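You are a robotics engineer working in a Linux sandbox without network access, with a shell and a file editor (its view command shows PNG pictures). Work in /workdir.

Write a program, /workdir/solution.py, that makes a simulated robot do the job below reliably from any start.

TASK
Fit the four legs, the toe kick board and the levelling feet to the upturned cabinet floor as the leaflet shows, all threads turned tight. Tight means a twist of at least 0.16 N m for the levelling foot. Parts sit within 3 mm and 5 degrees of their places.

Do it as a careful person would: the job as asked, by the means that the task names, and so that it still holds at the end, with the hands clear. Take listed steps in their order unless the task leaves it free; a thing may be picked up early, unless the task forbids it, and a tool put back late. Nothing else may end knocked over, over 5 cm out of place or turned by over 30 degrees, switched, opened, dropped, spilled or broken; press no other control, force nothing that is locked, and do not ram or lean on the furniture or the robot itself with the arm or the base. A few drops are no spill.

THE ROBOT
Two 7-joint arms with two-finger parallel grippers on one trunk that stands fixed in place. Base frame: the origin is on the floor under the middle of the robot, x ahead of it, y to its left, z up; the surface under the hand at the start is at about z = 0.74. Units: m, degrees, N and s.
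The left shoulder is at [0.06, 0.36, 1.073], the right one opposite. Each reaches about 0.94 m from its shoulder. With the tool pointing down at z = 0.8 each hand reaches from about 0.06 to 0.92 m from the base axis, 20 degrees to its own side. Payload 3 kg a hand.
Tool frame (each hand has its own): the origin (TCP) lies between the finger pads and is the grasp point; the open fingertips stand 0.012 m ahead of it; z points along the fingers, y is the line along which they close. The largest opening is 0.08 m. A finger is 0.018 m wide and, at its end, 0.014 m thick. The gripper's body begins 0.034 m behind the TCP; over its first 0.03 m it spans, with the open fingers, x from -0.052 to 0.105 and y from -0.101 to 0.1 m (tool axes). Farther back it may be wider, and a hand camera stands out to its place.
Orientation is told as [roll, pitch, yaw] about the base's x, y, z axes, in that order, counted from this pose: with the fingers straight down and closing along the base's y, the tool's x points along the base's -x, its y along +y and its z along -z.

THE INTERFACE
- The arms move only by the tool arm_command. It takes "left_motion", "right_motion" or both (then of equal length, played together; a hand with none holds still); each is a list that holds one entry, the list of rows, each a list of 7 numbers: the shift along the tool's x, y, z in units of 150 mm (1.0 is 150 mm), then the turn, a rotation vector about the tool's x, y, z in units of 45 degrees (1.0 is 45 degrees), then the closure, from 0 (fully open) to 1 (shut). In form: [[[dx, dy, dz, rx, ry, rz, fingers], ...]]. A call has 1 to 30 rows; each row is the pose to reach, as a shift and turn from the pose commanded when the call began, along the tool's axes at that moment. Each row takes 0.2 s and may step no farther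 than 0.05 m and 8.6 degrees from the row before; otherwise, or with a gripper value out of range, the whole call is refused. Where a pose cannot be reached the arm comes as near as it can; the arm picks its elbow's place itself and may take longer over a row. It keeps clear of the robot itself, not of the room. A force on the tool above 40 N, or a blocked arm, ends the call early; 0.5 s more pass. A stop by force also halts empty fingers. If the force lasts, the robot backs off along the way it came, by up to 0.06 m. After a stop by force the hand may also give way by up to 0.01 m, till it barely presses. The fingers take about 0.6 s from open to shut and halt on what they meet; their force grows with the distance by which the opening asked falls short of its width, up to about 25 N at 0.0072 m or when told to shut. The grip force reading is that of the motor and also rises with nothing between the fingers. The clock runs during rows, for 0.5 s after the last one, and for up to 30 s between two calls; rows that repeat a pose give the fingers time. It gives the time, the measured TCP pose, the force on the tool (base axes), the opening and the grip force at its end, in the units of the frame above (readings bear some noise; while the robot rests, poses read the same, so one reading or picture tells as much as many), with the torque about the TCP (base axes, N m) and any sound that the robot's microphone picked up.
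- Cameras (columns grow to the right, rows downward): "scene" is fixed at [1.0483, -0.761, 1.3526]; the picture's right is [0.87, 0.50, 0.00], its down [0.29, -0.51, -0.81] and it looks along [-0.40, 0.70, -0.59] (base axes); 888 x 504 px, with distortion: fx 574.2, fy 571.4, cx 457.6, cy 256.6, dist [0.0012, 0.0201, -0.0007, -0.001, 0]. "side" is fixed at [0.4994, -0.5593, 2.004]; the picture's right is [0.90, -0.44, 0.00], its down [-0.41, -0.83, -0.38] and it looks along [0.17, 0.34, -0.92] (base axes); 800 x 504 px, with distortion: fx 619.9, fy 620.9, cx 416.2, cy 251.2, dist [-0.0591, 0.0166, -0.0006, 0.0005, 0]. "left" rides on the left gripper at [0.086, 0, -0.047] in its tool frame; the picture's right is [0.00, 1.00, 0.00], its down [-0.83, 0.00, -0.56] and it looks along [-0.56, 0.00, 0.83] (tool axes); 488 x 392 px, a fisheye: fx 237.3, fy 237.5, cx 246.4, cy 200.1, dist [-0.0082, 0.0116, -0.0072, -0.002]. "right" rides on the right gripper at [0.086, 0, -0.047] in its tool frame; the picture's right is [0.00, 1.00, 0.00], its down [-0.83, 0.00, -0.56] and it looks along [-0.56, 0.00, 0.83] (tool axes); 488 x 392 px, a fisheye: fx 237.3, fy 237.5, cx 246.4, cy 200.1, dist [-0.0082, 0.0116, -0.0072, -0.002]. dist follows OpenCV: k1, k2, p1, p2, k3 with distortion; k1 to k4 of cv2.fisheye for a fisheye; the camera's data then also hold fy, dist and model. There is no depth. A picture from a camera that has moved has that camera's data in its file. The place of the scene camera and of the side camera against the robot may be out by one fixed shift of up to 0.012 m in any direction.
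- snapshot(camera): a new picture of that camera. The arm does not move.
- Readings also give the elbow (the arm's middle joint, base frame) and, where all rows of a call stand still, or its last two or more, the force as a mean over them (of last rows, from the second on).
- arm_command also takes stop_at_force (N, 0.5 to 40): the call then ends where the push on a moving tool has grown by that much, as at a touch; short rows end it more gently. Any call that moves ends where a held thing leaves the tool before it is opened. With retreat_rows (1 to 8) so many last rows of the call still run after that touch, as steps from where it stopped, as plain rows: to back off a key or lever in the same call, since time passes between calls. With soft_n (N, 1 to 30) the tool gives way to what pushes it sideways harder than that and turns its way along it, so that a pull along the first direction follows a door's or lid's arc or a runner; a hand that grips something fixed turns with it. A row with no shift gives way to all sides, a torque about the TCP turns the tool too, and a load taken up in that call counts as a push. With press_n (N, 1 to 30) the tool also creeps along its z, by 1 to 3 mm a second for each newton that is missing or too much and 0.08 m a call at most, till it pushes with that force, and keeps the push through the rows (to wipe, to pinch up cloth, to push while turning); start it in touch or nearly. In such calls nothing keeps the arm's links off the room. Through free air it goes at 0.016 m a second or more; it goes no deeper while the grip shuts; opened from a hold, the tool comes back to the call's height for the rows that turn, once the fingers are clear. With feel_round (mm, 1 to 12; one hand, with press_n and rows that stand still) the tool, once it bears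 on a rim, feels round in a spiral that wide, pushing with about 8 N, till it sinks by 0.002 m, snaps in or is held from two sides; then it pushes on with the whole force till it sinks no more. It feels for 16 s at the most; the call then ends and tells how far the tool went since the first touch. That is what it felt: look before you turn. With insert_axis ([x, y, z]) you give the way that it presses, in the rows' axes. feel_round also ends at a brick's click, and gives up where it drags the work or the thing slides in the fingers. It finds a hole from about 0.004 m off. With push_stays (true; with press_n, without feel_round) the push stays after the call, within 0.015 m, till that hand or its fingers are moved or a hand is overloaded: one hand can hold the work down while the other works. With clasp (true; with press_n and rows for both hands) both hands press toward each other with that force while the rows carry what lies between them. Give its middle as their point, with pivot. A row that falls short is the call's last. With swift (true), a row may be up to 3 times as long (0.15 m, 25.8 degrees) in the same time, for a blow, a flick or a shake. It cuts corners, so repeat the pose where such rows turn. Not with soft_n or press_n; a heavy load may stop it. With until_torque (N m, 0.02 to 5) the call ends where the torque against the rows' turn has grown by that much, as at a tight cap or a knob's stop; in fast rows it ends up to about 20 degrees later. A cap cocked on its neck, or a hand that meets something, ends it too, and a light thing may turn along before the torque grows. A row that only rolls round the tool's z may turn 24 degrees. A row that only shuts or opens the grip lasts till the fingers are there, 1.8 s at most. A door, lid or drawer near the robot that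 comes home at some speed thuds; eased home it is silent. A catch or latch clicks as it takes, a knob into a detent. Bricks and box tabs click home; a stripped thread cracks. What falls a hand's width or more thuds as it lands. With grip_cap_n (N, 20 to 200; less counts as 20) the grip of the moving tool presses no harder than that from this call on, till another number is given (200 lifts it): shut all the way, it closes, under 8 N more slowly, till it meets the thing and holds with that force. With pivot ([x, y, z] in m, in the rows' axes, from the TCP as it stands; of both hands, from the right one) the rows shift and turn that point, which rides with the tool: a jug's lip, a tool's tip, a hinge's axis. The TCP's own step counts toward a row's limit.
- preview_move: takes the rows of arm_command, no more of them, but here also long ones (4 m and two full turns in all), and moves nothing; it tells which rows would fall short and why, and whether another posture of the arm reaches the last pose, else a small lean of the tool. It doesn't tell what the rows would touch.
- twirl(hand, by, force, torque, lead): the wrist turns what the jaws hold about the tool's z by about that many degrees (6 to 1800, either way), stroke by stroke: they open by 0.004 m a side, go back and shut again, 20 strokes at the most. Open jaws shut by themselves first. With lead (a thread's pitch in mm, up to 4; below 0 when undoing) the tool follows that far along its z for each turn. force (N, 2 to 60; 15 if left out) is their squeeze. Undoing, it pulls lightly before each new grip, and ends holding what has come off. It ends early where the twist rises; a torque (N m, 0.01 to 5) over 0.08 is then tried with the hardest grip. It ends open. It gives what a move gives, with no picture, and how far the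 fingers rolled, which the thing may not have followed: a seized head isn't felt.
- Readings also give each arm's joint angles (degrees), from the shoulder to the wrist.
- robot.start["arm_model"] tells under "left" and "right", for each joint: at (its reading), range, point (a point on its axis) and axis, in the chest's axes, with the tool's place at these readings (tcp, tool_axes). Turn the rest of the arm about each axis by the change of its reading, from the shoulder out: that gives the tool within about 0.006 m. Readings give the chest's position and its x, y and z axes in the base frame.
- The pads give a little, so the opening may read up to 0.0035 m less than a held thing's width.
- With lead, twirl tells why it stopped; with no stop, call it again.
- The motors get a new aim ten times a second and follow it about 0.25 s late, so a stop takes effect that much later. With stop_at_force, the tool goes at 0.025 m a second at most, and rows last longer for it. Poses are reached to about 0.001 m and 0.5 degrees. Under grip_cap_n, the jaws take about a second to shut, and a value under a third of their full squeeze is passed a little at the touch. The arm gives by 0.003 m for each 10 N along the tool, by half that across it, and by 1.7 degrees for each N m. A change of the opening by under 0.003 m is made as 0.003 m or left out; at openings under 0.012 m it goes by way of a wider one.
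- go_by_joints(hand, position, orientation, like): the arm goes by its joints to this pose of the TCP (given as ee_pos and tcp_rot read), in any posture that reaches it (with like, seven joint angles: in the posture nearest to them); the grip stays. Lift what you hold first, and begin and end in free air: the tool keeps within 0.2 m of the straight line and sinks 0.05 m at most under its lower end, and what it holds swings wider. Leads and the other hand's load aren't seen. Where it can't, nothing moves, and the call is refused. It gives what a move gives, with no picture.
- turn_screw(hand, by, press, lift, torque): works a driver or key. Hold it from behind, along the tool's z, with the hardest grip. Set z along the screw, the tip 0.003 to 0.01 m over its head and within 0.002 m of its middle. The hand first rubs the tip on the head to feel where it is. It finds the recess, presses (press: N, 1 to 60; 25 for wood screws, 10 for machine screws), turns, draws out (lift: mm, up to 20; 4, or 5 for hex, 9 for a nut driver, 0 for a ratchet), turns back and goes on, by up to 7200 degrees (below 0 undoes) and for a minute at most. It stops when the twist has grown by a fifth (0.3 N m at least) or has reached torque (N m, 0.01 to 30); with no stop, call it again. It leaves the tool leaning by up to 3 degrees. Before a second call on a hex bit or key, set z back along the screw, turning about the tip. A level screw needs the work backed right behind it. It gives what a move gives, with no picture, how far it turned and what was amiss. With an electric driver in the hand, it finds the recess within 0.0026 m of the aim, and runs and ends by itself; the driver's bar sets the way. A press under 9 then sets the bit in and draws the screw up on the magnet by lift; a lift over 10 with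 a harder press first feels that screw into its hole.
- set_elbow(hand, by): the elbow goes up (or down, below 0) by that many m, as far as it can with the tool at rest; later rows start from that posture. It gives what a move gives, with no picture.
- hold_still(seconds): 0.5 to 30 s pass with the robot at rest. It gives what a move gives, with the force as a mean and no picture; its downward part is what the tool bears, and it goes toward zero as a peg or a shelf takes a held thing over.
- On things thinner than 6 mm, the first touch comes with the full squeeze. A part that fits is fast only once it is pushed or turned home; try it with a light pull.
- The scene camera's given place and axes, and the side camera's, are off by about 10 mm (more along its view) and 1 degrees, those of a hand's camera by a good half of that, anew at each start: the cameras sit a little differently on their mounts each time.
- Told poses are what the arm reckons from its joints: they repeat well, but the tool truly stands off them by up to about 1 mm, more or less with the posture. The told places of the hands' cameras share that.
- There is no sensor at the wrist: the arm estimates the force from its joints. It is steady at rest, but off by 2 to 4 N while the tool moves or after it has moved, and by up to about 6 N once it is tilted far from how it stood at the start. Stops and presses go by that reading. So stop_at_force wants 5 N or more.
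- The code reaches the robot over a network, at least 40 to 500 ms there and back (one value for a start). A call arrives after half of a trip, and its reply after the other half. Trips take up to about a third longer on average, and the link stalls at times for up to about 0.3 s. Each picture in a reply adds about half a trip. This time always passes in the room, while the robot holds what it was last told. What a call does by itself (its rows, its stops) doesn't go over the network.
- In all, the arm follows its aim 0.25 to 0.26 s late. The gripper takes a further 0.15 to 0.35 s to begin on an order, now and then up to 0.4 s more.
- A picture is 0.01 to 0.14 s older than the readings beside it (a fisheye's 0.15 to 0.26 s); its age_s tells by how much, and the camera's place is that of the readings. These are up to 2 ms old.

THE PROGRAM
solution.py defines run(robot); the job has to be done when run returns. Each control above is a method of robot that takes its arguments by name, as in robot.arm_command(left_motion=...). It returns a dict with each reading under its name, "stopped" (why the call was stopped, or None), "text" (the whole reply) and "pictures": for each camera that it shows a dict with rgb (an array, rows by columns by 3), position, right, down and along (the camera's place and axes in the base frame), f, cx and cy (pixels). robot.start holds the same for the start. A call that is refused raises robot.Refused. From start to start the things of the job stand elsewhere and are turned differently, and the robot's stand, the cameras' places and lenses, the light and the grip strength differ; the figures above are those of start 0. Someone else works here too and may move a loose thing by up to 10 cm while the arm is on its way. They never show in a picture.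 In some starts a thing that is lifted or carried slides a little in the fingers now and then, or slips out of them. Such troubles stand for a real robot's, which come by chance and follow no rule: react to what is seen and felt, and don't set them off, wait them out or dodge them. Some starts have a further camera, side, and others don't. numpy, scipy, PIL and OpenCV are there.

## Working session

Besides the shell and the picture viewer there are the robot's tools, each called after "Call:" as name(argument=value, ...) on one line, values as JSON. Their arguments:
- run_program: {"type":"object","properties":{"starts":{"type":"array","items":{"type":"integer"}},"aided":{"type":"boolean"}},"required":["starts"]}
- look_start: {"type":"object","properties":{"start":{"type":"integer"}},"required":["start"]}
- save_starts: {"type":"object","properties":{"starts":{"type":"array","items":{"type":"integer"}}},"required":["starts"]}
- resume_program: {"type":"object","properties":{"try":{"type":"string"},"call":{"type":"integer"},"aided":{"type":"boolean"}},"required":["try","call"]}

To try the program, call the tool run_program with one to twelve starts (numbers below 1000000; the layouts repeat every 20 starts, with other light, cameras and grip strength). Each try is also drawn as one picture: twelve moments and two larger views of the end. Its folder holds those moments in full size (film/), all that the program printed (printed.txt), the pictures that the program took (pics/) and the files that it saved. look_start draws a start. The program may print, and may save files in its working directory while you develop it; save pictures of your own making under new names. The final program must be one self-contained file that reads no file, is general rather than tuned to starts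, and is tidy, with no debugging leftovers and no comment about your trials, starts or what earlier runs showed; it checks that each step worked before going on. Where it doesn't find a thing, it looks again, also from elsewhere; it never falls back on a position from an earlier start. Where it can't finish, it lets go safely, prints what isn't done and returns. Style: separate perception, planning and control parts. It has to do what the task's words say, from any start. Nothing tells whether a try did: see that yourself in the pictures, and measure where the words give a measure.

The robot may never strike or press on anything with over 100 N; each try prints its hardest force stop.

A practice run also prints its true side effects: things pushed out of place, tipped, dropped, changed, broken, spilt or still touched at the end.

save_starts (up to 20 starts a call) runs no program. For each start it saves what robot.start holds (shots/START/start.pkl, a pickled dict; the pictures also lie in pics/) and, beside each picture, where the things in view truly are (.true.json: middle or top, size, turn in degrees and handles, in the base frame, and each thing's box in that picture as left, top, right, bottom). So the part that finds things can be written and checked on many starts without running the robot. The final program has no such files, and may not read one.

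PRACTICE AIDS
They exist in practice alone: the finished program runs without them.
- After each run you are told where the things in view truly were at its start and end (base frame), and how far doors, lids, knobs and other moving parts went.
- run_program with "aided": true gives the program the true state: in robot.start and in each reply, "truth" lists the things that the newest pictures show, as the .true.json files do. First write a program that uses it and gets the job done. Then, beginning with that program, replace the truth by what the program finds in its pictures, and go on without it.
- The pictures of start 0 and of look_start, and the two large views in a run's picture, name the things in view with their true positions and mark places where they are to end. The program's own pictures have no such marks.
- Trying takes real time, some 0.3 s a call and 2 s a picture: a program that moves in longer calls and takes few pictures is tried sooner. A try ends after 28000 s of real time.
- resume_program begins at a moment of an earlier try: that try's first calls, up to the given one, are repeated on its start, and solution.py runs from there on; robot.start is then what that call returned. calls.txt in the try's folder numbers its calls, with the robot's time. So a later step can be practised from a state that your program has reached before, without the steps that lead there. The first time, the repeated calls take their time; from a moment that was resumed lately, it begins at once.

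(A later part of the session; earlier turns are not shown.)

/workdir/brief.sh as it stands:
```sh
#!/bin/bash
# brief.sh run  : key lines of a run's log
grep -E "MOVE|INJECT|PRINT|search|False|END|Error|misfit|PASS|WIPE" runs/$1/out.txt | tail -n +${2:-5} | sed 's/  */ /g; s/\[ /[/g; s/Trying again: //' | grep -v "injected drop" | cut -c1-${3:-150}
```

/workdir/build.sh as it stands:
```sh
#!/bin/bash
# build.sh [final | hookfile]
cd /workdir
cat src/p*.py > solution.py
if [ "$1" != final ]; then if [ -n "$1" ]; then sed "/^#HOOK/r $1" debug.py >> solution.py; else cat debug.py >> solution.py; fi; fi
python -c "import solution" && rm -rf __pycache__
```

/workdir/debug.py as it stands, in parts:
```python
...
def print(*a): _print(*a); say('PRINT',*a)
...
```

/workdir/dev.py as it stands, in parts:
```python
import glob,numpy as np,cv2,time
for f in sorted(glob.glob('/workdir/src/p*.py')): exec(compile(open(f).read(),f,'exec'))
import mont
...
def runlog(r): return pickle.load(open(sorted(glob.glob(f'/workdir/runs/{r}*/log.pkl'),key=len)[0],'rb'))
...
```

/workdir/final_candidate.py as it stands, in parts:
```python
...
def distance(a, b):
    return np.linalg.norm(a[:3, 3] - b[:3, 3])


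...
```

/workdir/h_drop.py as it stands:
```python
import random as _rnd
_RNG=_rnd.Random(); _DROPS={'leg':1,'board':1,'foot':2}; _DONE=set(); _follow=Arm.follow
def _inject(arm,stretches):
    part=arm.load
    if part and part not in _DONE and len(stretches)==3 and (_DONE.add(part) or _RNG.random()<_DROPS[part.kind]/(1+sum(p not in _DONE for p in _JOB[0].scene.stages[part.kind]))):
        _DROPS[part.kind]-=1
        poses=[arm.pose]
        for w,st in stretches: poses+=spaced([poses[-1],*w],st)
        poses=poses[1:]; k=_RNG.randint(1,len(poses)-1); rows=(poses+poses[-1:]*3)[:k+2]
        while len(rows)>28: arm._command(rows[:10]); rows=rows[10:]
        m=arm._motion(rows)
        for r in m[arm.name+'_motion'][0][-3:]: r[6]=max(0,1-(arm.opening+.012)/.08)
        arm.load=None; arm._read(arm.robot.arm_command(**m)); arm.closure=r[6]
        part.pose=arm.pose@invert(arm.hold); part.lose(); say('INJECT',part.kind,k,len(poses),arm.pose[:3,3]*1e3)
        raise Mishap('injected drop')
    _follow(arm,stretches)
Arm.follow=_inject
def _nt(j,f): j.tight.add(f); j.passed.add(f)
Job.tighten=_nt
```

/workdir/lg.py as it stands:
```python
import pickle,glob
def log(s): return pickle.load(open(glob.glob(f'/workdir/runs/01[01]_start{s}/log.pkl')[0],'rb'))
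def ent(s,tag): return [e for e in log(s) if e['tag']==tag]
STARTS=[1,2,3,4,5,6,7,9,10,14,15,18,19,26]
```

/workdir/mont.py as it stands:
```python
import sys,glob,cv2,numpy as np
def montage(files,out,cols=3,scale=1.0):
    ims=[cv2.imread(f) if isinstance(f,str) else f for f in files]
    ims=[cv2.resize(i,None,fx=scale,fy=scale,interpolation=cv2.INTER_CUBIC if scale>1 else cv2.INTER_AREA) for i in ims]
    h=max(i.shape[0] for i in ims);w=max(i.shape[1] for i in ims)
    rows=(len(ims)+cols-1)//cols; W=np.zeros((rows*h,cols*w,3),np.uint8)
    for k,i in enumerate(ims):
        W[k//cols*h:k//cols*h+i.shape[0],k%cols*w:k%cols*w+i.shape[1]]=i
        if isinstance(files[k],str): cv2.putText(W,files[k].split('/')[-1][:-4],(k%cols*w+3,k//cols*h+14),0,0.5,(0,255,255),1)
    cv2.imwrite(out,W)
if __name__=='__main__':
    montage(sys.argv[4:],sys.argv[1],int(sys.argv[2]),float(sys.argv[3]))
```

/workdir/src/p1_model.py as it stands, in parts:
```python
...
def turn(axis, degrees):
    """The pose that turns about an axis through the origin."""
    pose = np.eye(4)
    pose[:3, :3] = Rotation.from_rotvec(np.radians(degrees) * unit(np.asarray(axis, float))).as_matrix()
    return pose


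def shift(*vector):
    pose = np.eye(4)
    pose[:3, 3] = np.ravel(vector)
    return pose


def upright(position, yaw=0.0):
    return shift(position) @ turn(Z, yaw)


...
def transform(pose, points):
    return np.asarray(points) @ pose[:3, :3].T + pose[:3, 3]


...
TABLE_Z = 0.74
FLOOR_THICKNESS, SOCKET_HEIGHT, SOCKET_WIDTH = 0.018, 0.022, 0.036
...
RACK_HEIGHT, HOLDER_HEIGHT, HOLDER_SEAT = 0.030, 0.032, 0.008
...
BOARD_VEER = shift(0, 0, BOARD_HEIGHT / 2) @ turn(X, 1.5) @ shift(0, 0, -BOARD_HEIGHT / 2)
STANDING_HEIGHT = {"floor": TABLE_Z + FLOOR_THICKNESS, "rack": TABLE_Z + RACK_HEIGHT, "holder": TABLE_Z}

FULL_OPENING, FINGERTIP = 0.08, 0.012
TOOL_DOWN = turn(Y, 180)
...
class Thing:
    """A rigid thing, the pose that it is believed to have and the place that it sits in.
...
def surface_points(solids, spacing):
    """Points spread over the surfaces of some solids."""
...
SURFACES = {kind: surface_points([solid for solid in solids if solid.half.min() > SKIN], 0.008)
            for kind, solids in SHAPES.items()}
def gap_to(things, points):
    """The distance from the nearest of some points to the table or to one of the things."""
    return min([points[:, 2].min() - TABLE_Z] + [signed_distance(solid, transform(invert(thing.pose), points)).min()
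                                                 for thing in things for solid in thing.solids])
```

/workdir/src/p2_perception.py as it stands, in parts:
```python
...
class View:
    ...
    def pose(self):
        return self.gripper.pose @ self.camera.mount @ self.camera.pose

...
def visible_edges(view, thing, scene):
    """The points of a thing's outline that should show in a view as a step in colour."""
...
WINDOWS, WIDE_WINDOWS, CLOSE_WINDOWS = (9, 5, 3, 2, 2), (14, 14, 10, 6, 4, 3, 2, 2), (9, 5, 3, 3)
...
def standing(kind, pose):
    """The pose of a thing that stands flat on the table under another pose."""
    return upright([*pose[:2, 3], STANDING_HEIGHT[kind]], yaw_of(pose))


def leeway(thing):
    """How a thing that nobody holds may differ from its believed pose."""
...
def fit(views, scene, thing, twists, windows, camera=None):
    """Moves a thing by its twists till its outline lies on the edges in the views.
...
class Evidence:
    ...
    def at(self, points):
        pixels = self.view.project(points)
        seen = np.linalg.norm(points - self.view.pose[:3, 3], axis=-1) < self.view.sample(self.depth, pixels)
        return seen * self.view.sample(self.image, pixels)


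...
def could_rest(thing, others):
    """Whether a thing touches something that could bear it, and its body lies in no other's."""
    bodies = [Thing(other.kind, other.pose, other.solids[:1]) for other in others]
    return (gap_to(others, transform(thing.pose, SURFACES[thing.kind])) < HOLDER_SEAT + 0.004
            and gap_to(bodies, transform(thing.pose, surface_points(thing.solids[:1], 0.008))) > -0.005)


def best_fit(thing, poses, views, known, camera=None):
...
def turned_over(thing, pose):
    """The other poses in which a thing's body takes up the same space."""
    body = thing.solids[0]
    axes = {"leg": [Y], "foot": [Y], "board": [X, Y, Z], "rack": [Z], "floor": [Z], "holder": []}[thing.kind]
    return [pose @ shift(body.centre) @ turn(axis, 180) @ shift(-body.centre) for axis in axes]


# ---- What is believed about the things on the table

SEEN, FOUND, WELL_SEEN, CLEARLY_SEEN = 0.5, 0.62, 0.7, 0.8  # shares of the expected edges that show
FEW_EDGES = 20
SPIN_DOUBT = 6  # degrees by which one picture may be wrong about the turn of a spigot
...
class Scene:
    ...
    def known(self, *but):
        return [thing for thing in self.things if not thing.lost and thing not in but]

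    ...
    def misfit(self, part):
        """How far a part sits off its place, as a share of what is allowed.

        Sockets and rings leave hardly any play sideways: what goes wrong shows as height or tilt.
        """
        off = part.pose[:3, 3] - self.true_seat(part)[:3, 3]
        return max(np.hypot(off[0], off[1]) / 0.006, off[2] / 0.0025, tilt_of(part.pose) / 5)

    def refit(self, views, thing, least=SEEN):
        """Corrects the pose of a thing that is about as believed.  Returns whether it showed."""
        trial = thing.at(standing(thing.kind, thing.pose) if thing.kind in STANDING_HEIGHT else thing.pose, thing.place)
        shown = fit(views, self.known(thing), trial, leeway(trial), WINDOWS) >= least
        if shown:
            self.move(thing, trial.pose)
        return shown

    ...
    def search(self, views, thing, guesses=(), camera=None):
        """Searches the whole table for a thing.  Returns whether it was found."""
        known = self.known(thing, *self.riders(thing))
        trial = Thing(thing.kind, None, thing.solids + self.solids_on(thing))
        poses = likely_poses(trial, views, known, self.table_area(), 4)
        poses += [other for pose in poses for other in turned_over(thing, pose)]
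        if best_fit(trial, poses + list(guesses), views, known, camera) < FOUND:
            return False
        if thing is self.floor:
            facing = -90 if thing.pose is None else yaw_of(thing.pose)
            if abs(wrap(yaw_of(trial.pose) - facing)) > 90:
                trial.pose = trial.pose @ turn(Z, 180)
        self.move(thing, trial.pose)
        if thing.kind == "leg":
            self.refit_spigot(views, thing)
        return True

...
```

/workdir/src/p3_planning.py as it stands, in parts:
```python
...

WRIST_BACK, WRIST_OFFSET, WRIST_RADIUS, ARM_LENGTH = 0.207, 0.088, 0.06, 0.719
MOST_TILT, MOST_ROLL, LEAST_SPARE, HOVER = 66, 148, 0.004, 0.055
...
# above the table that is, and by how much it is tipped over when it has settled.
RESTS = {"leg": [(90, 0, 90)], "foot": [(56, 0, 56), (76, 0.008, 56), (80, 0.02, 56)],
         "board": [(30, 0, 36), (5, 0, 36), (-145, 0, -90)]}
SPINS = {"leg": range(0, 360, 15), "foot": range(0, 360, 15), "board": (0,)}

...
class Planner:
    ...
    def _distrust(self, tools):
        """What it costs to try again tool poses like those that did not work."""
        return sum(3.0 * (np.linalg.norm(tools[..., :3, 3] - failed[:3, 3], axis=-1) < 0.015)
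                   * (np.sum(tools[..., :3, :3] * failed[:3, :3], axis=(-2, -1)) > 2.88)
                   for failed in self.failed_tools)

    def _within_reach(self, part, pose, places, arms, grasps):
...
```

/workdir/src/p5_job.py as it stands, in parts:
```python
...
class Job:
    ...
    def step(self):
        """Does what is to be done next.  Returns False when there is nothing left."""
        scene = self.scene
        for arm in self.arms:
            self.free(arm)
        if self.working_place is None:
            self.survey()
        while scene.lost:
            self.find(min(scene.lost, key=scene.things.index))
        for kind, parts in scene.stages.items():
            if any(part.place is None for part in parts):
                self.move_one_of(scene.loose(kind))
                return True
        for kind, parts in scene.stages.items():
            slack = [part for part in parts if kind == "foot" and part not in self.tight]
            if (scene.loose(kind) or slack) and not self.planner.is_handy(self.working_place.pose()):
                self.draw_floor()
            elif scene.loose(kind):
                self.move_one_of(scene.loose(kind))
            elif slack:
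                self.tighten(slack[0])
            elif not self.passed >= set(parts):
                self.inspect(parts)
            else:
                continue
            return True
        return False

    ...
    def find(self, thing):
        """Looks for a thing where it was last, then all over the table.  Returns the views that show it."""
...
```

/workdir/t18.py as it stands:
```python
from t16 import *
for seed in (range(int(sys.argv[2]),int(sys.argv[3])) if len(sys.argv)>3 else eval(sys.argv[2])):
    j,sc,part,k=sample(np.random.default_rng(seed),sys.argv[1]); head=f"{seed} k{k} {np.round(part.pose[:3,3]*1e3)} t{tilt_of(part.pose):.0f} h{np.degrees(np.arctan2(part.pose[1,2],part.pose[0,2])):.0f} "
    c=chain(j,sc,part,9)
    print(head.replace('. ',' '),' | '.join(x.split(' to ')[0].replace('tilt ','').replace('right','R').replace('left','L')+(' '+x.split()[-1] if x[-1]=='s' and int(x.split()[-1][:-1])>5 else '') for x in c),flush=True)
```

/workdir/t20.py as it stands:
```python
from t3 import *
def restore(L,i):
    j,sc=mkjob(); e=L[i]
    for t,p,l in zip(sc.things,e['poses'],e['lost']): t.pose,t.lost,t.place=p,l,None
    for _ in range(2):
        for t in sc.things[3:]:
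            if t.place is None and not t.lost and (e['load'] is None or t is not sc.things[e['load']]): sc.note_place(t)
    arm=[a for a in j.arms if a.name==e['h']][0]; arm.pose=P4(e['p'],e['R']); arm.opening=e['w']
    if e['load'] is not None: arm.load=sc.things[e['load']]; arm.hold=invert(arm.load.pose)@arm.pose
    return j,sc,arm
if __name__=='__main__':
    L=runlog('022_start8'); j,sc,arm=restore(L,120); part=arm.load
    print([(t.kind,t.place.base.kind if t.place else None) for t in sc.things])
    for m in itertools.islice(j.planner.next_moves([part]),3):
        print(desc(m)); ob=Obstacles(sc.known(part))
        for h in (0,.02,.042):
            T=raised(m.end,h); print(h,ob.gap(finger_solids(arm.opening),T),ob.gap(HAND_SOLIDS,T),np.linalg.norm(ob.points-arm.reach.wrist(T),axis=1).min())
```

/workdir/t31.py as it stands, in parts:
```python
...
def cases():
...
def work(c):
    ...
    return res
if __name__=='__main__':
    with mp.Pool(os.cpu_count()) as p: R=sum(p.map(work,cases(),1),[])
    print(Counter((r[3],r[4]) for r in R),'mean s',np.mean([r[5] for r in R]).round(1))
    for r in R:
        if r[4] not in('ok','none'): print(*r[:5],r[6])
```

```bash
cd /workdir && rm -rf src_bak5 && cp -r src src_bak5 && python - <<'EOF'
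def sub(path, old, new):
    s = open(path).read()
    assert s.count(old) == 1, (path, old, s.count(old))
    open(path, "w").write(s.replace(old, new))

m, v, p = "src/p1_model.py", "src/p2_perception.py", "src/p3_planning.py"
sub(m, """STANDING_HEIGHT = {"floor": TABLE_Z + FLOOR_THICKNESS, "rack": TABLE_Z + RACK_HEIGHT, "holder": TABLE_Z}
""", """STANDING_HEIGHT = {"floor": TABLE_Z + FLOOR_THICKNESS, "rack": TABLE_Z + RACK_HEIGHT, "holder": TABLE_Z}
LYING_TILT = {"leg": 90, "foot": 56}
""")
sub(v, """    bodies = [Thing(other.kind, other.pose, other.solids[:1]) for other in others]
    return (gap_to(others, transform(thing.pose, SURFACES[thing.kind])) < HOLDER_SEAT + 0.004
            and gap_to(bodies, transform(thing.pose, surface_points(thing.solids[:1], 0.008))) > -0.005)
""", """    bodies = [Thing(other.kind, other.pose, other.solids[:1]) for other in others]
    core = thing.solids[0]._replace(half=thing.solids[0].half - 0.005)
    return (gap_to(others, transform(thing.pose, SURFACES[thing.kind])) < HOLDER_SEAT + 0.004
            and gap_to(bodies, transform(thing.pose, surface_points([core], 0.008))) > -0.003)
""")
sub(v, """

# ---- What is believed about the things on the table
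""", """

def lying_around(thing, pose):
    \"\"\"The poses in which a round part may lie on something level, about where it is in a given pose.\"\"\"
    middle = SURFACES[thing.kind].mean(axis=0)
    return [upright(transform(pose, middle), heading) @ turn(X, LYING_TILT[thing.kind]) @ shift(-middle)
            for heading in range(0, 360, 30) if thing.kind in LYING_TILT]


# ---- What is believed about the things on the table
""")
sub(v, """        poses += [other for pose in poses for other in turned_over(thing, pose)]
""", """        poses += [other for pose in poses for other in turned_over(thing, pose)] + lying_around(thing, poses[0])
""")
sub(p, "WRIST_BACK, WRIST_OFFSET, WRIST_RADIUS, ARM_LENGTH = 0.207, 0.088, 0.06, 0.719", "WRIST_BACK, WRIST_OFFSET, WRIST_RADIUS, ARM_LENGTH = 0.207, 0.088, 0.1, 0.719")
sub(p, """        \"\"\"What it costs to try again tool poses like those that did not work.\"\"\"
        return sum(3.0 * (np.linalg.norm(tools[..., :3, 3] - failed[:3, 3], axis=-1) < 0.015)
                   * (np.sum(tools[..., :3, :3] * failed[:3, :3], axis=(-2, -1)) > 2.88)
                   for failed in self.failed_tools)
""", """        \"\"\"What it costs to try again tool poses like those that did not work; twice is enough.\"\"\"
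        failures = sum((np.linalg.norm(tools[..., :3, 3] - failed[:3, 3], axis=-1) < 0.015)
                       & (np.sum(tools[..., :3, :3] * failed[:3, :3], axis=(-2, -1)) > 2.88)
                       for failed in self.failed_tools)
        return np.where(failures < 2, 3.0 * failures, np.inf)
""")
sub(p, """RESTS = {"leg": [(90, 0, 90)], "foot": [(56, 0, 56), (76, 0.008, 56), (80, 0.02, 56)],
         "board": [(30, 0, 36), (5, 0, 36), (-145, 0, -90)]}
""", """RESTS = {"leg": [(90, 0, 90)], "foot": [(56, 0, 56), (76, 0.008, 56), (80, 0.02, 56)],
         "board": [(30, 0, 36), (5, 0, 36), (-90, 0, -90), (-145, 0, -90)]}
""")
EOF
cat > t32.py <<'EOF'
# how do legs and board refit in the later inspections?
from t20 import *
import re
for run in sys.argv[1:]:
    L=runlog(run); txt=open(f'runs/{run}/out.txt').read()
    for blk in txt.split('INSPECT')[2:]:
        i=int(re.search(r'v(\d+) refit floor',blk).group(1)); j,sc,arm=restore(L,i); views=[rv(L,a) for a in range(i-3,i+1)]
        sc.refit(views,sc.floor); out=[]
        for p in sc.legs+[sc.board]:
            if p.place is None: out.append('--'); continue
            t=p.at(p.pose,p.place); q=fit(views,sc.known(p),t,leeway(t),WINDOWS); out.append(f'{q:.2f}/{sc.misfit(t):.2f}')
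        print(run,i,*out,flush=True)
EOF
OMP_NUM_THREADS=1 python t32.py 028_start11{1,2,3,4,5,6,8} 026_start10{5,6,9} 2>&1 | tail -24; cat t31_base.txt
```

```text
028_start111 55 0.95/0.10 0.93/0.27 0.92/0.29 0.89/0.27 0.84/0.46
028_start111 91 0.95/0.08 0.83/0.09 0.89/0.26 0.74/0.19 0.90/0.33
028_start112 58 0.91/0.19 0.75/0.21 0.87/0.33 0.89/0.14 0.79/0.33
028_start112 94 0.91/0.19 0.78/0.15 0.95/0.15 0.56/0.25 0.78/0.24
028_start113 55 0.79/0.24 0.77/0.24 0.80/0.49 0.83/0.20 0.88/0.19
028_start113 91 0.85/0.26 0.82/0.09 0.91/0.17 0.78/0.23 0.85/0.26
028_start114 57 0.90/0.21 0.88/0.08 0.92/0.31 0.92/0.09 0.91/0.37
028_start114 93 0.94/0.15 0.82/0.06 0.94/0.12 0.78/0.04 0.90/0.44
028_start115 57 0.96/0.20 0.81/0.27 0.92/0.32 0.94/0.13 0.83/0.24
028_start115 93 0.96/0.08 0.74/0.19 0.92/0.06 0.78/0.04 0.85/0.12
028_start116 63 0.93/0.09 0.87/0.62 0.93/0.13 0.92/0.37 0.82/0.31
028_start116 99 0.95/0.07 0.68/0.10 0.95/0.09 0.69/0.12 0.88/0.22
028_start118 58 0.73/0.29 0.94/0.16 0.84/0.34 0.91/0.06 0.82/0.19
028_start118 94 0.81/0.18 0.75/0.13 0.95/0.17 0.67/0.08 0.86/0.09
026_start105 55 0.92/0.33 0.94/0.17 0.91/0.29 0.93/0.17 0.75/0.24
026_start105 91 0.68/0.17 0.95/0.11 0.92/0.04 0.68/0.20 0.76/0.18
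026_start106 55 0.96/0.06 0.95/0.27 0.93/0.24 0.96/0.38 0.85/0.41
026_start106 91 0.94/0.13 0.83/0.08 0.89/0.21 0.81/0.34 0.91/0.35
026_start109 55 0.88/0.14 0.86/0.37 0.86/0.33 0.86/0.32 0.84/0.34
026_start109 91 0.93/0.10 0.58/0.16 0.93/0.10 0.71/0.15 0.85/0.31
```

```bash
cd /workdir && python - <<'EOF'
def sub(path, old, new):
    s = open(path).read()
    assert s.count(old) == 1, (path, old, s.count(old))
    open(path, "w").write(s.replace(old, new))
j = "src/p5_job.py"
sub(j, """        while scene.lost:
            self.find(""", """        if scene.board.lost:
            self.passed.clear()  # its fall may have knocked a leg askew
        while scene.lost:
            self.find(""")
EOF
while pgrep -f t31.py >/dev/null; do sleep 5; done; cat t31_base.txt | cut -c1-160; (OMP_NUM_THREADS=1 python t31.py > t31_new.txt 2>&1; cat t31_new.txt | cut -c1-160)
```

```text
multiprocessing.pool.RemoteTraceback: 
"""
Traceback (most recent call last):
  File "/workdir/t31.py", line 19, in work
    if 'lost' not in L[i]: continue
                     ~^^^
IndexError: list index out of range
"""

The above exception was the direct cause of the following exception:

Traceback (most recent call last):
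  File "/workdir/t31.py", line 36, in <module>
    with mp.Pool(os.cpu_count()) as p: R=sum(p.map(work,cases(),1),[])
                                             ~~~~~^^^^^^^^^^^^^^^^
IndexError: list index out of range
Still running in the background as job /tmp/bash_jobs.1000/e0a053eff874 (pid 10324).
```

```bash
cd /workdir && kill -- -$(cat /tmp/bash_jobs.1000/e0a053eff874/pid); pkill -f t31.py; sed -i "s#glob.glob('/workdir/src/p\*.py')#glob.glob('/workdir/'+__import__('os').environ.get('SRC','src')+'/p*.py')#" dev.py && head -2 dev.py | cut -c1-200 && python - <<'EOF'
s=open('t31.py').read()
s=s.replace("if 'lost' not in L[i]: continue","if i>=len(L) or 'lost' not in L[i] or not L[i]['truth']: continue")
a=s.index("if __name__")
s=s[:a]+'''if __name__=='__main__':
    R=[]
    for c in cases():
        try: res=work(c)
        except Exception as e: print('ERR',c[0],repr(e)[:80]); continue
        R+=res
        for r in res:
            if r[4] not in('ok','none'): print(*r[:5],r[6],flush=True)
    print(dict(Counter((r[3],r[4]) for r in R)),'mean s',np.mean([r[5] for r in R]).round(1))
'''
open('t31.py','w').write(s)
EOF
export OMP_NUM_THREADS=1 OPENBLAS_NUM_THREADS=1; SRC=src_bak5 python t31.py > t31_base.txt 2>&1 & python t31.py > t31_new.txt 2>&1; wait; cut -c1-200 t31_base.txt; echo ---; cut -c1-200 t31_new.txt
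```

```text
import glob,numpy as np,cv2,time
for f in sorted(glob.glob('/workdir/'+__import__('os').environ.get('SRC','src')+'/p*.py')): exec(compile(open(f).read(),f,'exec'))
Still running in the background as job /tmp/bash_jobs.1000/2814370be975 (pid 10546).
```

```bash
cd /workdir; cut -c1-220 t31_base.txt; echo ---; cut -c1-220 t31_new.txt
```

```text
036_start0 105 8 foot miss ([0.711, -0.159, 0.775], 56)
036_start1 62 3 board miss ([0.795, -0.32, 0.788], 28)
{('leg', 'ok'): 33, ('board', 'ok'): 50, ('foot', 'ok'): 23, ('foot', 'miss'): 1, ('board', 'miss'): 1, ('leg', 'none'): 1, ('foot', 'none'): 1} mean s 4.6
---
{('leg', 'ok'): 33, ('board', 'ok'): 51, ('foot', 'ok'): 24, ('leg', 'none'): 1, ('foot', 'none'): 1} mean s 5.0
```

```bash
cd /workdir; export OMP_NUM_THREADS=1 OPENBLAS_NUM_THREADS=1; (timeout 560 python t18.py leg 0 16 > a_leg.txt 2>&1; timeout 300 python t18.py foot 0 16 > a_foot.txt 2>&1) & timeout 560 python t16.py -90 0 10 > a_board.txt 2>&1; wait; cut -c1-170 a_leg.txt a_foot.txt; sed 's/ to \[[^]]*\]//g; s/tilt //g' a_board.txt | cut -c1-200
```

```text
0 k3 [ 825 -399  757.] t90 h-141  DRAG R 20->20 | DRAG R 20->20 | rough R 0->0 | floor R 50->40
1 k1 [ 865 -325  757.] t90 h-108  table90 R 12->10 | floor R 40->50
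2 k3 [707 -71 775.] t0 h0  floor R 0->0
3 k3 [ 710 -151  775.] t90 h-32  table90 R 20->25 | floor L 40->50
4 k2 [733 108 787.] t0 h0  floor R 10->10
5 k2 [ 822 -132  775.] t0 h0  floor R 5->5
6 k1 [ 683 -208  775.] t90 h45  floor R 30->60
7 k3 [849   3 757.] t90 h-9  CLEAR leg rack R 0->0 | NONE
8 k2 [ 652 -266  775.] t90 h-23  table90 R 20->0 | floor R 40->50
9 k1 [875   8 757.] t0 h0  floor R 35->35
10 k3 [642  31 787.] t0 h0  floor R 0->0
11 k0 [730 -87 775.] t90 h-80  floor R 50->40
12 k2 [ 864 -302  757.] t90 h-25  DRAG R 20->20 | DRAG R 20->20 | DRAG R 20->20 | DRAG R 20->20 | DRAG R 20->20 | DRAG R 20->20 | table90 R 31->30 | floor R 40->50
13 k3 [864 -81 757.] t0 h0  floor R 20->20
14 k0 [688 -35 757.] t0 h0  floor R 0->0
15 k3 [624 -26 757.] t90 h34  table90 L 6->0 | floor L 30->60
0 k3 [ 825 -399  761.] t56 h-141  DRAG R 20->20 | leg R 16->40
1 k1 [ 865 -325  761.] t56 h-108  CLEAR board holder R 0->0 | DRAG R 20->20 | DRAG R 20->20 | table56 R 19->6 | rack R 31->25
2 k3 [707 -71 771.] t180 h-102  table80 L 65->35 | leg L 26->30
3 k3 [ 710 -151  771.] t180 h-32  rough R 0->0 | table80 R 65->35 | leg R 26->30
4 k2 [733 108 783.] t180 h-61  table76 L 45->59 | leg L 26->30
5 k2 [ 695 -188  778.] t56 h-74  leg R 13->50
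6 k1 [ 683 -208  778.] t56 h45  rough R 0->0 | leg R 31->25
7 k3 [849   3 761.] t56 h-9  DRAG L 50->50 | DRAG L 20->20 | DRAG R 0->0 | rough L 0->0 | leg L 26->30
8 k2 [ 876 -234  761.] t56 h-166  CLEAR foot rack R 0->0 | CLEAR board holder R 0->0 | rack R 16->40
9 k1 [ 857 -353  753.] t180 h43  CLEAR board holder R 0->0 | CLEAR leg rack R 0->0 | rough R 15->15 | table80 R 65->35 | rack R 28->30
10 k3 [642  31 783.] t180 h-36  table76 L 45->59 | leg L 26->30
11 k0 [730 -87 778.] t56 h-80  DRAG L 20->20 6s | table56 L 15->14 | leg L 26->30
12 k2 [ 864 -302  760.] t56 h-25  CLEAR foot rack R 0->0 | CLEAR board holder R 0->0 | table56 R 6->4 | rack R 32->25
13 k3 [864 -81 753.] t180 h-89  CLEAR foot rack R 0->0 | CLEAR leg rack R 0->0 | CLEAR foot rack R 5->5 | CLEAR board holder R 0->0 | CLEAR leg rack R 10->10 | rough R 30
14 k0 [745  -4 753.] t180 h168  rough L 0->0 | table80 L 65->35 | leg L 26->30
15 k3 [624 -26 753.] t180 h34  table80 L 65->35 | leg L 26->30
0 [ 798. -549.  778.] 2 floor 36->0 0s
1 [ 852. -492.  778.] 4 table5 40->55 1s | floor 27->0 0s
2 [ 693. -538.  778.] -153 floor 36->0 0s
3 [ 765. -483.  778.] 174 floor 36->0 0s
4 [ 845. -588.  746.] 4 table5 55->40 1s | floor 27->0 0s
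5 [ 734. -641.  746.] 25 table5 35->60 1s | floor 27->0 0s
6 [ 771. -519.  778.] -165 floor 36->0 0s
7 [ 698. -556.  778.] 0 floor 36->0 0s
8 [ 743. -507.  778.] 21 table30 60->60 1s | floor 27->0 0s
9 [ 864. -542.  778.] -163 table90 0->0 2s | table5 35->60 1s | floor 27->0 0s
```

```bash
cd /workdir; export OMP_NUM_THREADS=1; (SRC=src_bak5 python t18.py leg "[7]" | cut -c1-200) & (SRC=src_bak4 python t18.py leg "[7]" | cut -c1-200); wait; ./build.sh h_drop.py
```

```text
7 k3 [849   3 757.] t90 h-9  CLEAR leg rack R 0->0 | NONE
7 k3 [849   3 757.] t90 h-9  CLEAR leg rack R 0->0 | NONE
```

Call:
run_program(starts=[5,6,7,10,12,14], aided=true)

```text
start 5: the program ran to its end; ended at 823 s after 403 calls; force stops 0; side effects: none; picture: runs/037_start5/film.png
truly, at the start (base frame, m): cabinet floor middle [0.728, -0.185, 0.76], turned -84.0 degrees; cabinet leg middle [0.655, 0.135, 0.798], turned -90.0 degrees; cabinet leg middle [0.725, 0.135, 0.798], turned -90.0 degrees; cabinet leg middle [0.795, 0.135, 0.798], turned -90.0 degrees; cabinet leg middle [0.865, 0.135, 0.798], turned -90.0 degrees; toe kick board middle [0.76, -0.472, 0.794], turned -180.0 degrees; levelling foot middle [0.655, 0.065, 0.765], turned -90.0 degrees; levelling foot middle [0.725, 0.065, 0.765], turned -90.0 degrees; levelling foot middle [0.795, 0.065, 0.765], turned -90.0 degrees; levelling foot middle [0.865, 0.065, 0.765], turned -90.0 degrees
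truly, at the end (base frame, m): cabinet floor middle [0.693, -0.199, 0.76], turned -89.0 degrees; cabinet leg middle [0.77, -0.304, 0.808], turned -89.0 degrees; cabinet leg middle [0.62, -0.306, 0.808], turned -89.0 degrees; cabinet leg middle [0.617, -0.096, 0.808], turned -89.0 degrees; cabinet leg middle [0.767, -0.094, 0.808], turned -89.0 degrees; toe kick board middle [0.781, -0.199, 0.804], turned -89.0 degrees; levelling foot middle [0.62, -0.306, 0.86], turned -119.0 degrees; levelling foot middle [0.77, -0.304, 0.86], turned -91.0 degrees; levelling foot middle [0.767, -0.094, 0.86], turned -23.0 degrees; levelling foot middle [0.617, -0.096, 0.86], turned -120.0 degrees
Trying again: injected drop
Trying again: injected drop
Trying again: injected drop
Trying again: injected drop

start 6: the program ran to its end; ended at 998 s after 455 calls; force stops 0; side effects: none; picture: runs/037_start6/film.png
truly, at the start (base frame, m): cabinet floor middle [0.746, -0.179, 0.76], turned -87.0 degrees; cabinet leg middle [0.655, 0.135, 0.798], turned -90.0 degrees; cabinet leg middle [0.725, 0.135, 0.798], turned -90.0 degrees; cabinet leg middle [0.795, 0.135, 0.798], turned -90.0 degrees; cabinet leg middle [0.865, 0.135, 0.798], turned -90.0 degrees; toe kick board middle [0.76, -0.473, 0.794], turned 180.0 degrees; levelling foot middle [0.655, 0.065, 0.765], turned -90.0 degrees; levelling foot middle [0.725, 0.065, 0.765], turned -90.0 degrees; levelling foot middle [0.795, 0.065, 0.765], turned -90.0 degrees; levelling foot middle [0.865, 0.065, 0.765], turned -90.0 degrees
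truly, at the end (base frame, m): cabinet floor middle [0.7, -0.209, 0.76], turned -90.0 degrees; cabinet leg middle [0.774, -0.314, 0.808], turned -90.0 degrees; cabinet leg middle [0.624, -0.313, 0.808], turned -1.0 degrees; cabinet leg middle [0.626, -0.103, 0.808], turned -91.0 degrees; cabinet leg middle [0.776, -0.105, 0.808], turned -90.0 degrees; toe kick board middle [0.787, -0.21, 0.804], turned -90.0 degrees; levelling foot middle [0.774, -0.314, 0.86], turned -91.0 degrees; levelling foot middle [0.624, -0.313, 0.86], turned -83.0 degrees; levelling foot middle [0.776, -0.105, 0.86], turned -162.0 degrees; levelling foot middle [0.626, -0.103, 0.86], turned -91.0 degrees
Trying again: the leg left the fingers
Trying again: injected drop
Trying again: injected drop
Trying again: injected drop
Trying again: injected drop

start 7: the program ran to its end; ended at 1479 s after 661 calls; force stops 0; side effects: none; picture: runs/037_start7/film.png
truly, at the start (base frame, m): cabinet floor middle [0.768, -0.173, 0.76], turned -87.0 degrees; cabinet leg middle [0.655, 0.135, 0.798], turned -90.0 degrees; cabinet leg middle [0.725, 0.135, 0.798], turned -90.0 degrees; cabinet leg middle [0.795, 0.135, 0.798], turned -90.0 degrees; cabinet leg middle [0.865, 0.135, 0.798], turned -90.0 degrees; toe kick board middle [0.76, -0.473, 0.794], turned 180.0 degrees; levelling foot middle [0.655, 0.065, 0.765], turned -90.0 degrees; levelling foot middle [0.725, 0.065, 0.765], turned -90.0 degrees; levelling foot middle [0.795, 0.065, 0.765], turned -90.0 degrees; levelling foot middle [0.865, 0.065, 0.765], turned -90.0 degrees
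truly, at the end (base frame, m): cabinet floor middle [0.698, -0.203, 0.76], turned -90.0 degrees; cabinet leg middle [0.622, -0.308, 0.808], turned 89.0 degrees; cabinet leg middle [0.772, -0.309, 0.808], turned -90.0 degrees; cabinet leg middle [0.623, -0.098, 0.808], turned -90.0 degrees; cabinet leg middle [0.774, -0.099, 0.808], turned -90.0 degrees; toe kick board middle [0.785, -0.205, 0.804], turned -91.0 degrees; levelling foot middle [0.622, -0.308, 0.86], turned 64.0 degrees; levelling foot middle [0.772, -0.309, 0.86], turned -120.0 degrees; levelling foot middle [0.623, -0.098, 0.86], turned -139.0 degrees; levelling foot middle [0.774, -0.099, 0.86], turned -121.0 degrees
Trying again: injected drop
Trying again: injected drop
Trying again: the board is not where it was
Trying again: injected drop
Trying again: injected drop

start 10: the program ran to its end; ended at 778 s after 384 calls; force stops 0; side effects: none; picture: runs/037_start10/film.png
truly, at the start (base frame, m): cabinet floor middle [0.786, -0.174, 0.76], turned -63.0 degrees; cabinet leg middle [0.655, 0.135, 0.798], turned -90.0 degrees; cabinet leg middle [0.725, 0.135, 0.798], turned -90.0 degrees; cabinet leg middle [0.795, 0.135, 0.798], turned -90.0 degrees; cabinet leg middle [0.865, 0.135, 0.798], turned -90.0 degrees; toe kick board middle [0.76, -0.473, 0.794], turned 180.0 degrees; levelling foot middle [0.655, 0.065, 0.765], turned -90.0 degrees; levelling foot middle [0.725, 0.065, 0.765], turned -90.0 degrees; levelling foot middle [0.795, 0.065, 0.765], turned -90.0 degrees; levelling foot middle [0.865, 0.065, 0.765], turned -90.0 degrees
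truly, at the end (base frame, m): cabinet floor middle [0.697, -0.206, 0.76], turned -90.0 degrees; cabinet leg middle [0.623, -0.312, 0.808], turned -90.0 degrees; cabinet leg middle [0.773, -0.311, 0.808], turned -90.0 degrees; cabinet leg middle [0.771, -0.101, 0.808], turned -180.0 degrees; cabinet leg middle [0.622, -0.102, 0.808], turned -90.0 degrees; toe kick board middle [0.785, -0.206, 0.804], turned -89.0 degrees; levelling foot middle [0.623, -0.312, 0.86], turned -74.0 degrees; levelling foot middle [0.773, -0.311, 0.86], turned -90.0 degrees; levelling foot middle [0.771, -0.101, 0.86], turned -30.0 degrees; levelling foot middle [0.622, -0.102, 0.86], turned -90.0 degrees
Trying again: injected drop
Trying again: injected drop
Trying again: injected drop
Trying again: injected drop
Trying again: the fingers did not get round the foot

start 12: the program ran to its end; ended at 1127 s after 536 calls; force stops 1, the hardest at 40 N; side effects: cl foot3 on the floor; picture: runs/037_start12/film.png
truly, at the start (base frame, m): cabinet floor middle [0.774, -0.17, 0.76], turned -91.0 degrees; cabinet leg middle [0.655, 0.135, 0.798], turned -90.0 degrees; cabinet leg middle [0.725, 0.135, 0.798], turned -90.0 degrees; cabinet leg middle [0.795, 0.135, 0.798], turned -90.0 degrees; cabinet leg middle [0.865, 0.135, 0.798], turned -90.0 degrees; toe kick board middle [0.76, -0.473, 0.794], turned 180.0 degrees; levelling foot middle [0.655, 0.065, 0.765], turned -90.0 degrees; levelling foot middle [0.725, 0.065, 0.765], turned -90.0 degrees; levelling foot middle [0.795, 0.065, 0.765], turned -90.0 degrees; levelling foot middle [0.865, 0.065, 0.765], turned -90.0 degrees
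truly, at the end (base frame, m): cabinet floor middle [0.697, -0.202, 0.76], turned -91.0 degrees; cabinet leg middle [0.621, -0.306, 0.808], turned -91.0 degrees; cabinet leg middle [0.771, -0.308, 0.808], turned -91.0 degrees; cabinet leg middle [0.624, -0.096, 0.808], turned -91.0 degrees; cabinet leg middle [0.774, -0.099, 0.808], turned -91.0 degrees; toe kick board middle [0.785, -0.204, 0.804], turned -91.0 degrees; levelling foot middle [0.621, -0.306, 0.86], turned -151.0 degrees; levelling foot middle [0.771, -0.308, 0.86], turned 68.0 degrees; levelling foot middle [0.188, 0.189, 0.017], turned 123.0 degrees; levelling foot middle [0.865, 0.065, 0.765], turned -90.0 degrees
Trying again: injected drop
Trying again: injected drop
Trying again: injected drop
Trying again: injected drop
Not done, since a foot is not to be found: 4 x foot

start 14: the program ran to its end; ended at 1234 s after 584 calls; force stops 0; side effects: none; picture: runs/037_start14/film.png
truly, at the start (base frame, m): cabinet floor middle [0.742, -0.221, 0.76], turned -72.0 degrees; cabinet leg middle [0.655, 0.135, 0.798], turned -90.0 degrees; cabinet leg middle [0.725, 0.135, 0.798], turned -90.0 degrees; cabinet leg middle [0.795, 0.135, 0.798], turned -90.0 degrees; cabinet leg middle [0.865, 0.135, 0.798], turned -90.0 degrees; toe kick board middle [0.76, -0.473, 0.794], turned 180.0 degrees; levelling foot middle [0.655, 0.065, 0.765], turned -90.0 degrees; levelling foot middle [0.725, 0.065, 0.765], turned -90.0 degrees; levelling foot middle [0.795, 0.065, 0.765], turned -90.0 degrees; levelling foot middle [0.865, 0.065, 0.765], turned -90.0 degrees
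truly, at the end (base frame, m): cabinet floor middle [0.698, -0.216, 0.76], turned -90.0 degrees; cabinet leg middle [0.623, -0.321, 0.808], turned -90.0 degrees; cabinet leg middle [0.773, -0.111, 0.808], turned -180.0 degrees; cabinet leg middle [0.773, -0.321, 0.808], turned -90.0 degrees; cabinet leg middle [0.623, -0.111, 0.808], turned -90.0 degrees; toe kick board middle [0.786, -0.216, 0.804], turned -90.0 degrees; levelling foot middle [0.773, -0.321, 0.86], turned -119.0 degrees; levelling foot middle [0.623, -0.321, 0.86], turned 98.0 degrees; levelling foot middle [0.623, -0.111, 0.86], turned -90.0 degrees; levelling foot middle [0.773, -0.111, 0.86], turned 42.0 degrees
Trying again: injected drop
Trying again: the leg left the fingers
Trying again: injected drop
Trying again: injected drop
Trying again: injected drop
Trying again: the foot would not go in
Trying another way: there is no way to put the part down as it is held
```

```bash
cd /workdir; cp final_candidate.py solution.py; grep -c "leant" runs/037_*/out.txt; grep -h -o "hardest press[^']*" runs/037_*/out.txt | sort | uniq -c; grep -n -B6 "passed its limit" runs/037_start12/out.txt | cut -c1-190 | head -12; grep -A1 "INJECT" runs/037_start12/out.txt | tail -5 | cut -c1-200; echo; ./brief.sh 037_start14 5 150 | grep -v misfit | grep -B4 -A8 "would not"; echo; grep -h "INJECT \(leg\|foot\)" runs/0{22,35,36,37}_*/out.txt | sed 's/  */ /g' | awk '{printf "%s;", $0}' | sed 's/ [0-9.]* INJECT//g'
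```

```text
runs/037_start10/out.txt:0
runs/037_start12/out.txt:0
runs/037_start14/out.txt:0
runs/037_start5/out.txt:0
runs/037_start6/out.txt:0
runs/037_start7/out.txt:0
244- 801.3   v113 held foot True q0.82/2 [724.5  63.1 820.3] err[-1.5  0.1  0.3] y89.8/98 t0.2/2 in tool [ 1.7 -0.2 13.8]
245- 801.3   v113 refit rack True q0.90/1 [759.3  99.1 769.8] y-0.2 t0.1
246- 803.1   v114 held foot True q0.85/2 [724.3  64.  794.3] err[-0.7 -0.   0.3] y89.8/98 t0.2/2 in tool [ 1.7 -0.2 13.9]
247- 803.1   v114 refit rack True q0.80/1 [760.6  99.  770. ] y-0.1 t0.0
248- 806.3     389 arm_command {'stop_at_force': 10} [0.7218, 0.0642, 0.7909] F [-3.3, -0.1, -1.3] w 0.0478 []
249- 807.3     390 arm_command {'stop_at_force': 10} [0.7218, 0.0642, 0.7908] F [-2.9, 0.0, -1.5] w 0.0478 []
250: 808.4     391 arm_command {'stop_at_force': 10} [0.7215, 0.0645, 0.7845] F [-1.7, 1.0, 1.8] w 0.0478 ['stops so far: 1, the hardest at 40 N', 'stopped in row 2 (right hand): the force o
 595.1 INJECT foot 18 28 [ 699.5 -233.9  866.5]
 595.1 PRINT Trying again: injected drop
--
 923.2 INJECT foot 18 19 [624.6 -98.6 923.1]
 923.2 PRINT Trying again: injected drop

1058.1 v151 refit leg False q0.62/1 [763.6 -110.9 807.9] err[-9.4 0.1 -0.1] y84.8/180 t0.7/0
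1062.2 v153 refit leg False q0.62/1 [763.8 -110.9 807.9] err[-9.2 1.1 -0.1] y84.8/-180 t0.7/0
1083.1 v155 refit leg False q0.00/1 [762.5 -110.8 808. ] err[-10.5 0.2 -0. ] y85.3/180 t0.7/0
1104.0 v157 refit leg False q0.00/1 [762.5 -110.5 807.9] err[-10.5 0.5 -0.1] y85.2/180 t0.7/0
1124.8 PRINT the foot would not go in
1124.8 PRINT Trying another way: there is no way to put the part down as it is held
1124.8 MOVE LAY [679.9 280.8 768. ] tilt 1
1160.5 v163 search floor True q0.82/10 [698.7 -217. 759.3] err[0.7 -1. -0.7] y-90.6/-90 t0.2/0 
1187.2 v167 search foot True q0.92/21 [680.5 278.8 758.4] err[-0.5 -0.2 0.4] y-99.1/98 t1.7/0 
1187.2 MOVE call 561 foot left cost 1.45 [677.8 278.2 776.7] tilt 21 roll 81 -> [769. -112.2 878.2] tilt 19 roll 43 leg
1233.7 END cpu 153

 leg 10 11 [770.5 -99.6 878.2]; foot 5 18 [652.1 30. 921.1]; foot 6 13 [830.6 11. 924. ]; leg 9 12 [ 627.7 -103.6 881.5]; foot 12 18 [ 758.7 -212.1 923.9];1022.9 INJECT foot 11 13 [ 777.9 -110.4 922.5]; leg 9 11 [ 774.7 -115.3 878.3]; foot 2 19 [725.1 64.6 888.2]; foot 4 14 [794. 64.6 924.8]; leg 7 29 [699.8 7.7 880. ]; foot 9 21 [700.7 -39.5 824.9]; foot 21 23 [770.9 -97. 925.1]; leg 13 22 [700.1 -33.6 859.5]; leg 24 30 [ 725.9 -283.6 880.8]; foot 25 29 [ 639.8 -305.4 924.2]; leg 13 29 [700.1 -97.7 859. ]; foot 13 29 [ 699.8 -165.3 833.7]; leg 15 30 [ 699.1 -125.7 860.3]; leg 5 29 [699.8 44. 880.5]; leg 17 22 [659.5 -95.1 878.3]; foot 2 28 [707.8 30.2 844.6]; foot 9 21 [699.4 -30.4 844.8]; leg 20 29 [ 697.7 -235.7 859.4];1271.5 INJECT foot 16 18 [629.1 -86.5 924.4]; leg 17 22 [657.5 -88.4 870.3]; foot 25 28 [ 771.8 -318.5 924.5]; foot 27 28 [ 770.9 -319.1 924. ]; leg 14 22 [699.2 -56.7 858.5]; foot 9 27 [ 700.4 -116.4 844.6]; foot 15 21 [669.9 -79.6 918.8]; leg 1 29 [666.5 122.4 878.8]; foot 18 28 [ 699.5 -233.9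 866.5]; foot 18 19 [624.6 -98.6 923.1]; leg 8 30 [700.8 -7.1 867.5]; foot 12 29 [ 699.7 -145.4 843.8]; foot 4 22 [768.7 39.1 837.3]; leg 23 24 [767.4 -94.3 877.9]; foot 19 27 [ 703.8 -254.8 895.8]; foot 13 19 [665.3 -73.5 919.1]; leg 19 29 [ 699.8 -220.6 861.2]; foot 18 29 [ 700.7 -245.6 852.4]; foot 3 20 [739.4 42.1 845. ]; leg 26 29 [ 773.1 -307.5 880.5]; foot 19 28 [ 689.9 -263.3 872.6];1367.8 INJECT foot 12 19 [674.4 -70.8 896.6];
```

```bash
cd /workdir; grep -E "refit (leg|floor)|search|MOVE|INJECT|held|FIND" runs/037_start14/out.txt | awk '$1>880 && $1<1065' | sed 's/  */ /g; s/\[ /[/g' | cut -c1-135 | grep -v "held" | tail -32
```

```text
 903.9 v127 refit floor True q0.83/1 [698.5 -217.6 761.1] err[0.5 -1.6 1.1] y-90.8/-90 t0.1/0
 903.9 v127 refit leg True q0.89/1 [622.1 -322.6 809.4] err[-0.9 -1.6 1.4] y-0.6/-89 t0.8/0
 906.0 v128 refit floor True q0.87/1 [698.4 -217.9 761. ] err[0.4 -1.9 1. ] y-90.6/-90 t0.0/0
 906.0 v128 refit leg True q0.80/1 [622.2 -322.6 809.1] err[-0.8 -1.6 1.1] y-0.5/-89 t1.2/0
 913.7 v130 refit floor True q0.90/1 [698.9 -217.3 761. ] err[0.9 -1.3 1. ] y-90.6/-90 t0.1/0
 913.7 MOVE call 437 foot left cost 0.36 [792.1 64.5 786. ] tilt 4 roll 36 -> [625.6 -110.2 881. ] tilt 4 roll 54 leg
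 933.3 v133 refit floor True q0.98/1 [697.7 -217.3 760.4] err[-0.3 -1.3 0.4] y-90.4/-90 t0.0/0
 933.3 v133 refit leg True q0.96/1 [623. -112.2 808. ] err[-0. -0.2 -0. ] y0.0/-90 t0.6/0
 935.0 v134 refit floor True q0.97/1 [697.5 -217.4 760.5] err[-0.5 -1.4 0.5] y-90.4/-90 t0.0/0
 935.0 v134 refit leg True q0.95/1 [623.4 -112.5 808.2] err[0.4 -0.5 0.2] y0.1/-90 t0.2/0
 942.6 v136 refit floor True q0.98/1 [698. -217.3 760.4] err[-0. -1.3 0.4] y-90.4/-90 t0.0/0
 942.6 MOVE call 458 foot left cost 2.23 [862.4 65.3 785.8] tilt 20 roll 32 -> [771.9 -110.1 881.1] tilt 19 roll 43 leg
 957.4 INJECT foot 4 22 [768.7 39.1 837.3]
 960.3 FIND foot
 975.1 v142 refit floor True q0.93/1 [696.3 -215.7 760.8] err[-1.7 0.3 0.8] y-90.5/-90 t0.1/0
 975.1 v142 search foot True q0.95/27 [827.6 48.9 788.4] err[-1.4 -1.1 1.4] y44.4/-97 t54.9/56 
 975.1 MOVE call 477 foot left cost 1.74 [835. 46.5 802. ] tilt 15 roll -128 -> [678.2 263.2 770.6] tilt 14 roll -2 table
 996.7 MOVE LAY [678.2 263.2 770.6] tilt 56
1012.0 FIND foot
1028.8 v147 refit floor True q0.97/1 [694.7 -218.2 760. ] err[-3.3 -2.2 -0. ] y-90.5/-90 t0.0/0
1028.8 v147 search foot True q0.93/23 [681.6 255.7 757.2] err[-0.4 -1.3 0.2] y-148.0/39 t55.3/56 
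1028.8 MOVE call 500 foot left cost 3.02 [676.1 263.7 763.9] tilt 25 roll -17 -> [771.2 -113. 871.8] tilt 29 roll -99 leg
1056.3 v150 refit floor True q0.51/1 [688.4 -216.4 759.5] err[-9.6 -0.4 -0.5] y-90.4/-90 t0.0/0
1056.3 v150 refit leg False q0.40/1 [764. -110.8 807.9] err[-9. 0.2 -0.1] y84.8/180 t0.7/0
1058.1 v151 refit floor True q0.59/1 [688. -216.5 759.6] err[-10. -0.5 -0.4] y-90.4/-90 t0.0/0
1058.1 v151 refit leg False q0.62/1 [763.6 -110.9 807.9] err[-9.4 0.1 -0.1] y84.8/180 t0.7/0
1062.2 v153 refit floor True q0.62/1 [688.3 -216.5 759.6] err[-9.7 -0.5 -0.4] y-90.4/-90 t0.0/0
1062.2 v153 refit leg False q0.62/1 [763.8 -110.9 807.9] err[-9.2 1.1 -0.1] y84.8/-180 t0.7/0
```

```bash
cd /workdir; grep -n "WINDOWS *=" src/p2_perception.py; cat > t33.py <<'EOF'
# weak single-view refits of the floor / rack: wide fit against narrow fit, with true error where known
from t20 import *
import re
for f in sorted(glob.glob('runs/0[23][0-9]_*/out.txt')):
    run=f.split('/')[1]
    if int(run[:3])<26: continue
    m=[(int(a),k) for a,k,q in re.findall(r'v(\d+) refit (floor) True q(0\.[567]\d)/',open(f).read())]
    if not m: continue
    L=runlog(run)
    for i,k in m[:6]:
        if i>=len(L): continue
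        j,sc,arm=restore(L,i); v=rv(L,i); th=sc.floor; out=[]
        if th.lost: continue
        T=[t['centre'] for t in L[i]['truth'] or [] if 'floor' in t['name']]
        for W in (WINDOWS,CLOSE_WINDOWS[-2:],WINDOWS[-2:]):
            t=th.at(standing('floor',th.pose)); q=fit([v],sc.known(th),t,leeway(t),W)
            out.append(f"q{q:.2f} d{1e3*distance(t.pose,th.pose):.1f}"+(f" e{1e3*np.linalg.norm(t.pose[:2,3]-T[0][:2]):.1f}" if T else ''))
        print(run,i,len(visible_edges(v,th,sc.known(th)).points),' | '.join(out),flush=True)
EOF
OMP_NUM_THREADS=1 python t33.py | awk '{split($5,a,"d"); if (a[2]>2.0) print; else n++} END{print n" more with d<=2"}'
```

```text
277:WINDOWS, WIDE_WINDOWS, CLOSE_WINDOWS = (9, 5, 3, 2, 2), (14, 14, 10, 6, 4, 3, 2, 2), (9, 5, 3, 3)
028_start112 24 297 q0.51 d3.8 | q0.46 d4.3 | q0.20 d3.0
028_start118 17 454 q0.52 d14.4 | q0.42 d4.9 | q0.31 d3.7
028_start119 42 255 q0.68 d8.8 | q0.32 d2.3 | q0.24 d2.2
036_start2 93 248 q0.62 d3.9 e4.6 | q0.85 d1.3 e0.6 | q0.85 d1.3 e0.6
037_start12 119 150 q0.75 d2.2 e1.1 | q0.77 d2.2 e1.1 | q0.75 d2.3 e1.1
037_start14 150 196 q0.56 d6.7 e9.7 | q0.84 d2.8 e1.2 | q0.84 d2.9 e1.2
037_start7 154 181 q0.79 d2.4 e2.0 | q0.83 d2.4 e1.9 | q0.79 d2.5 e2.0
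28 more with d<=2
```

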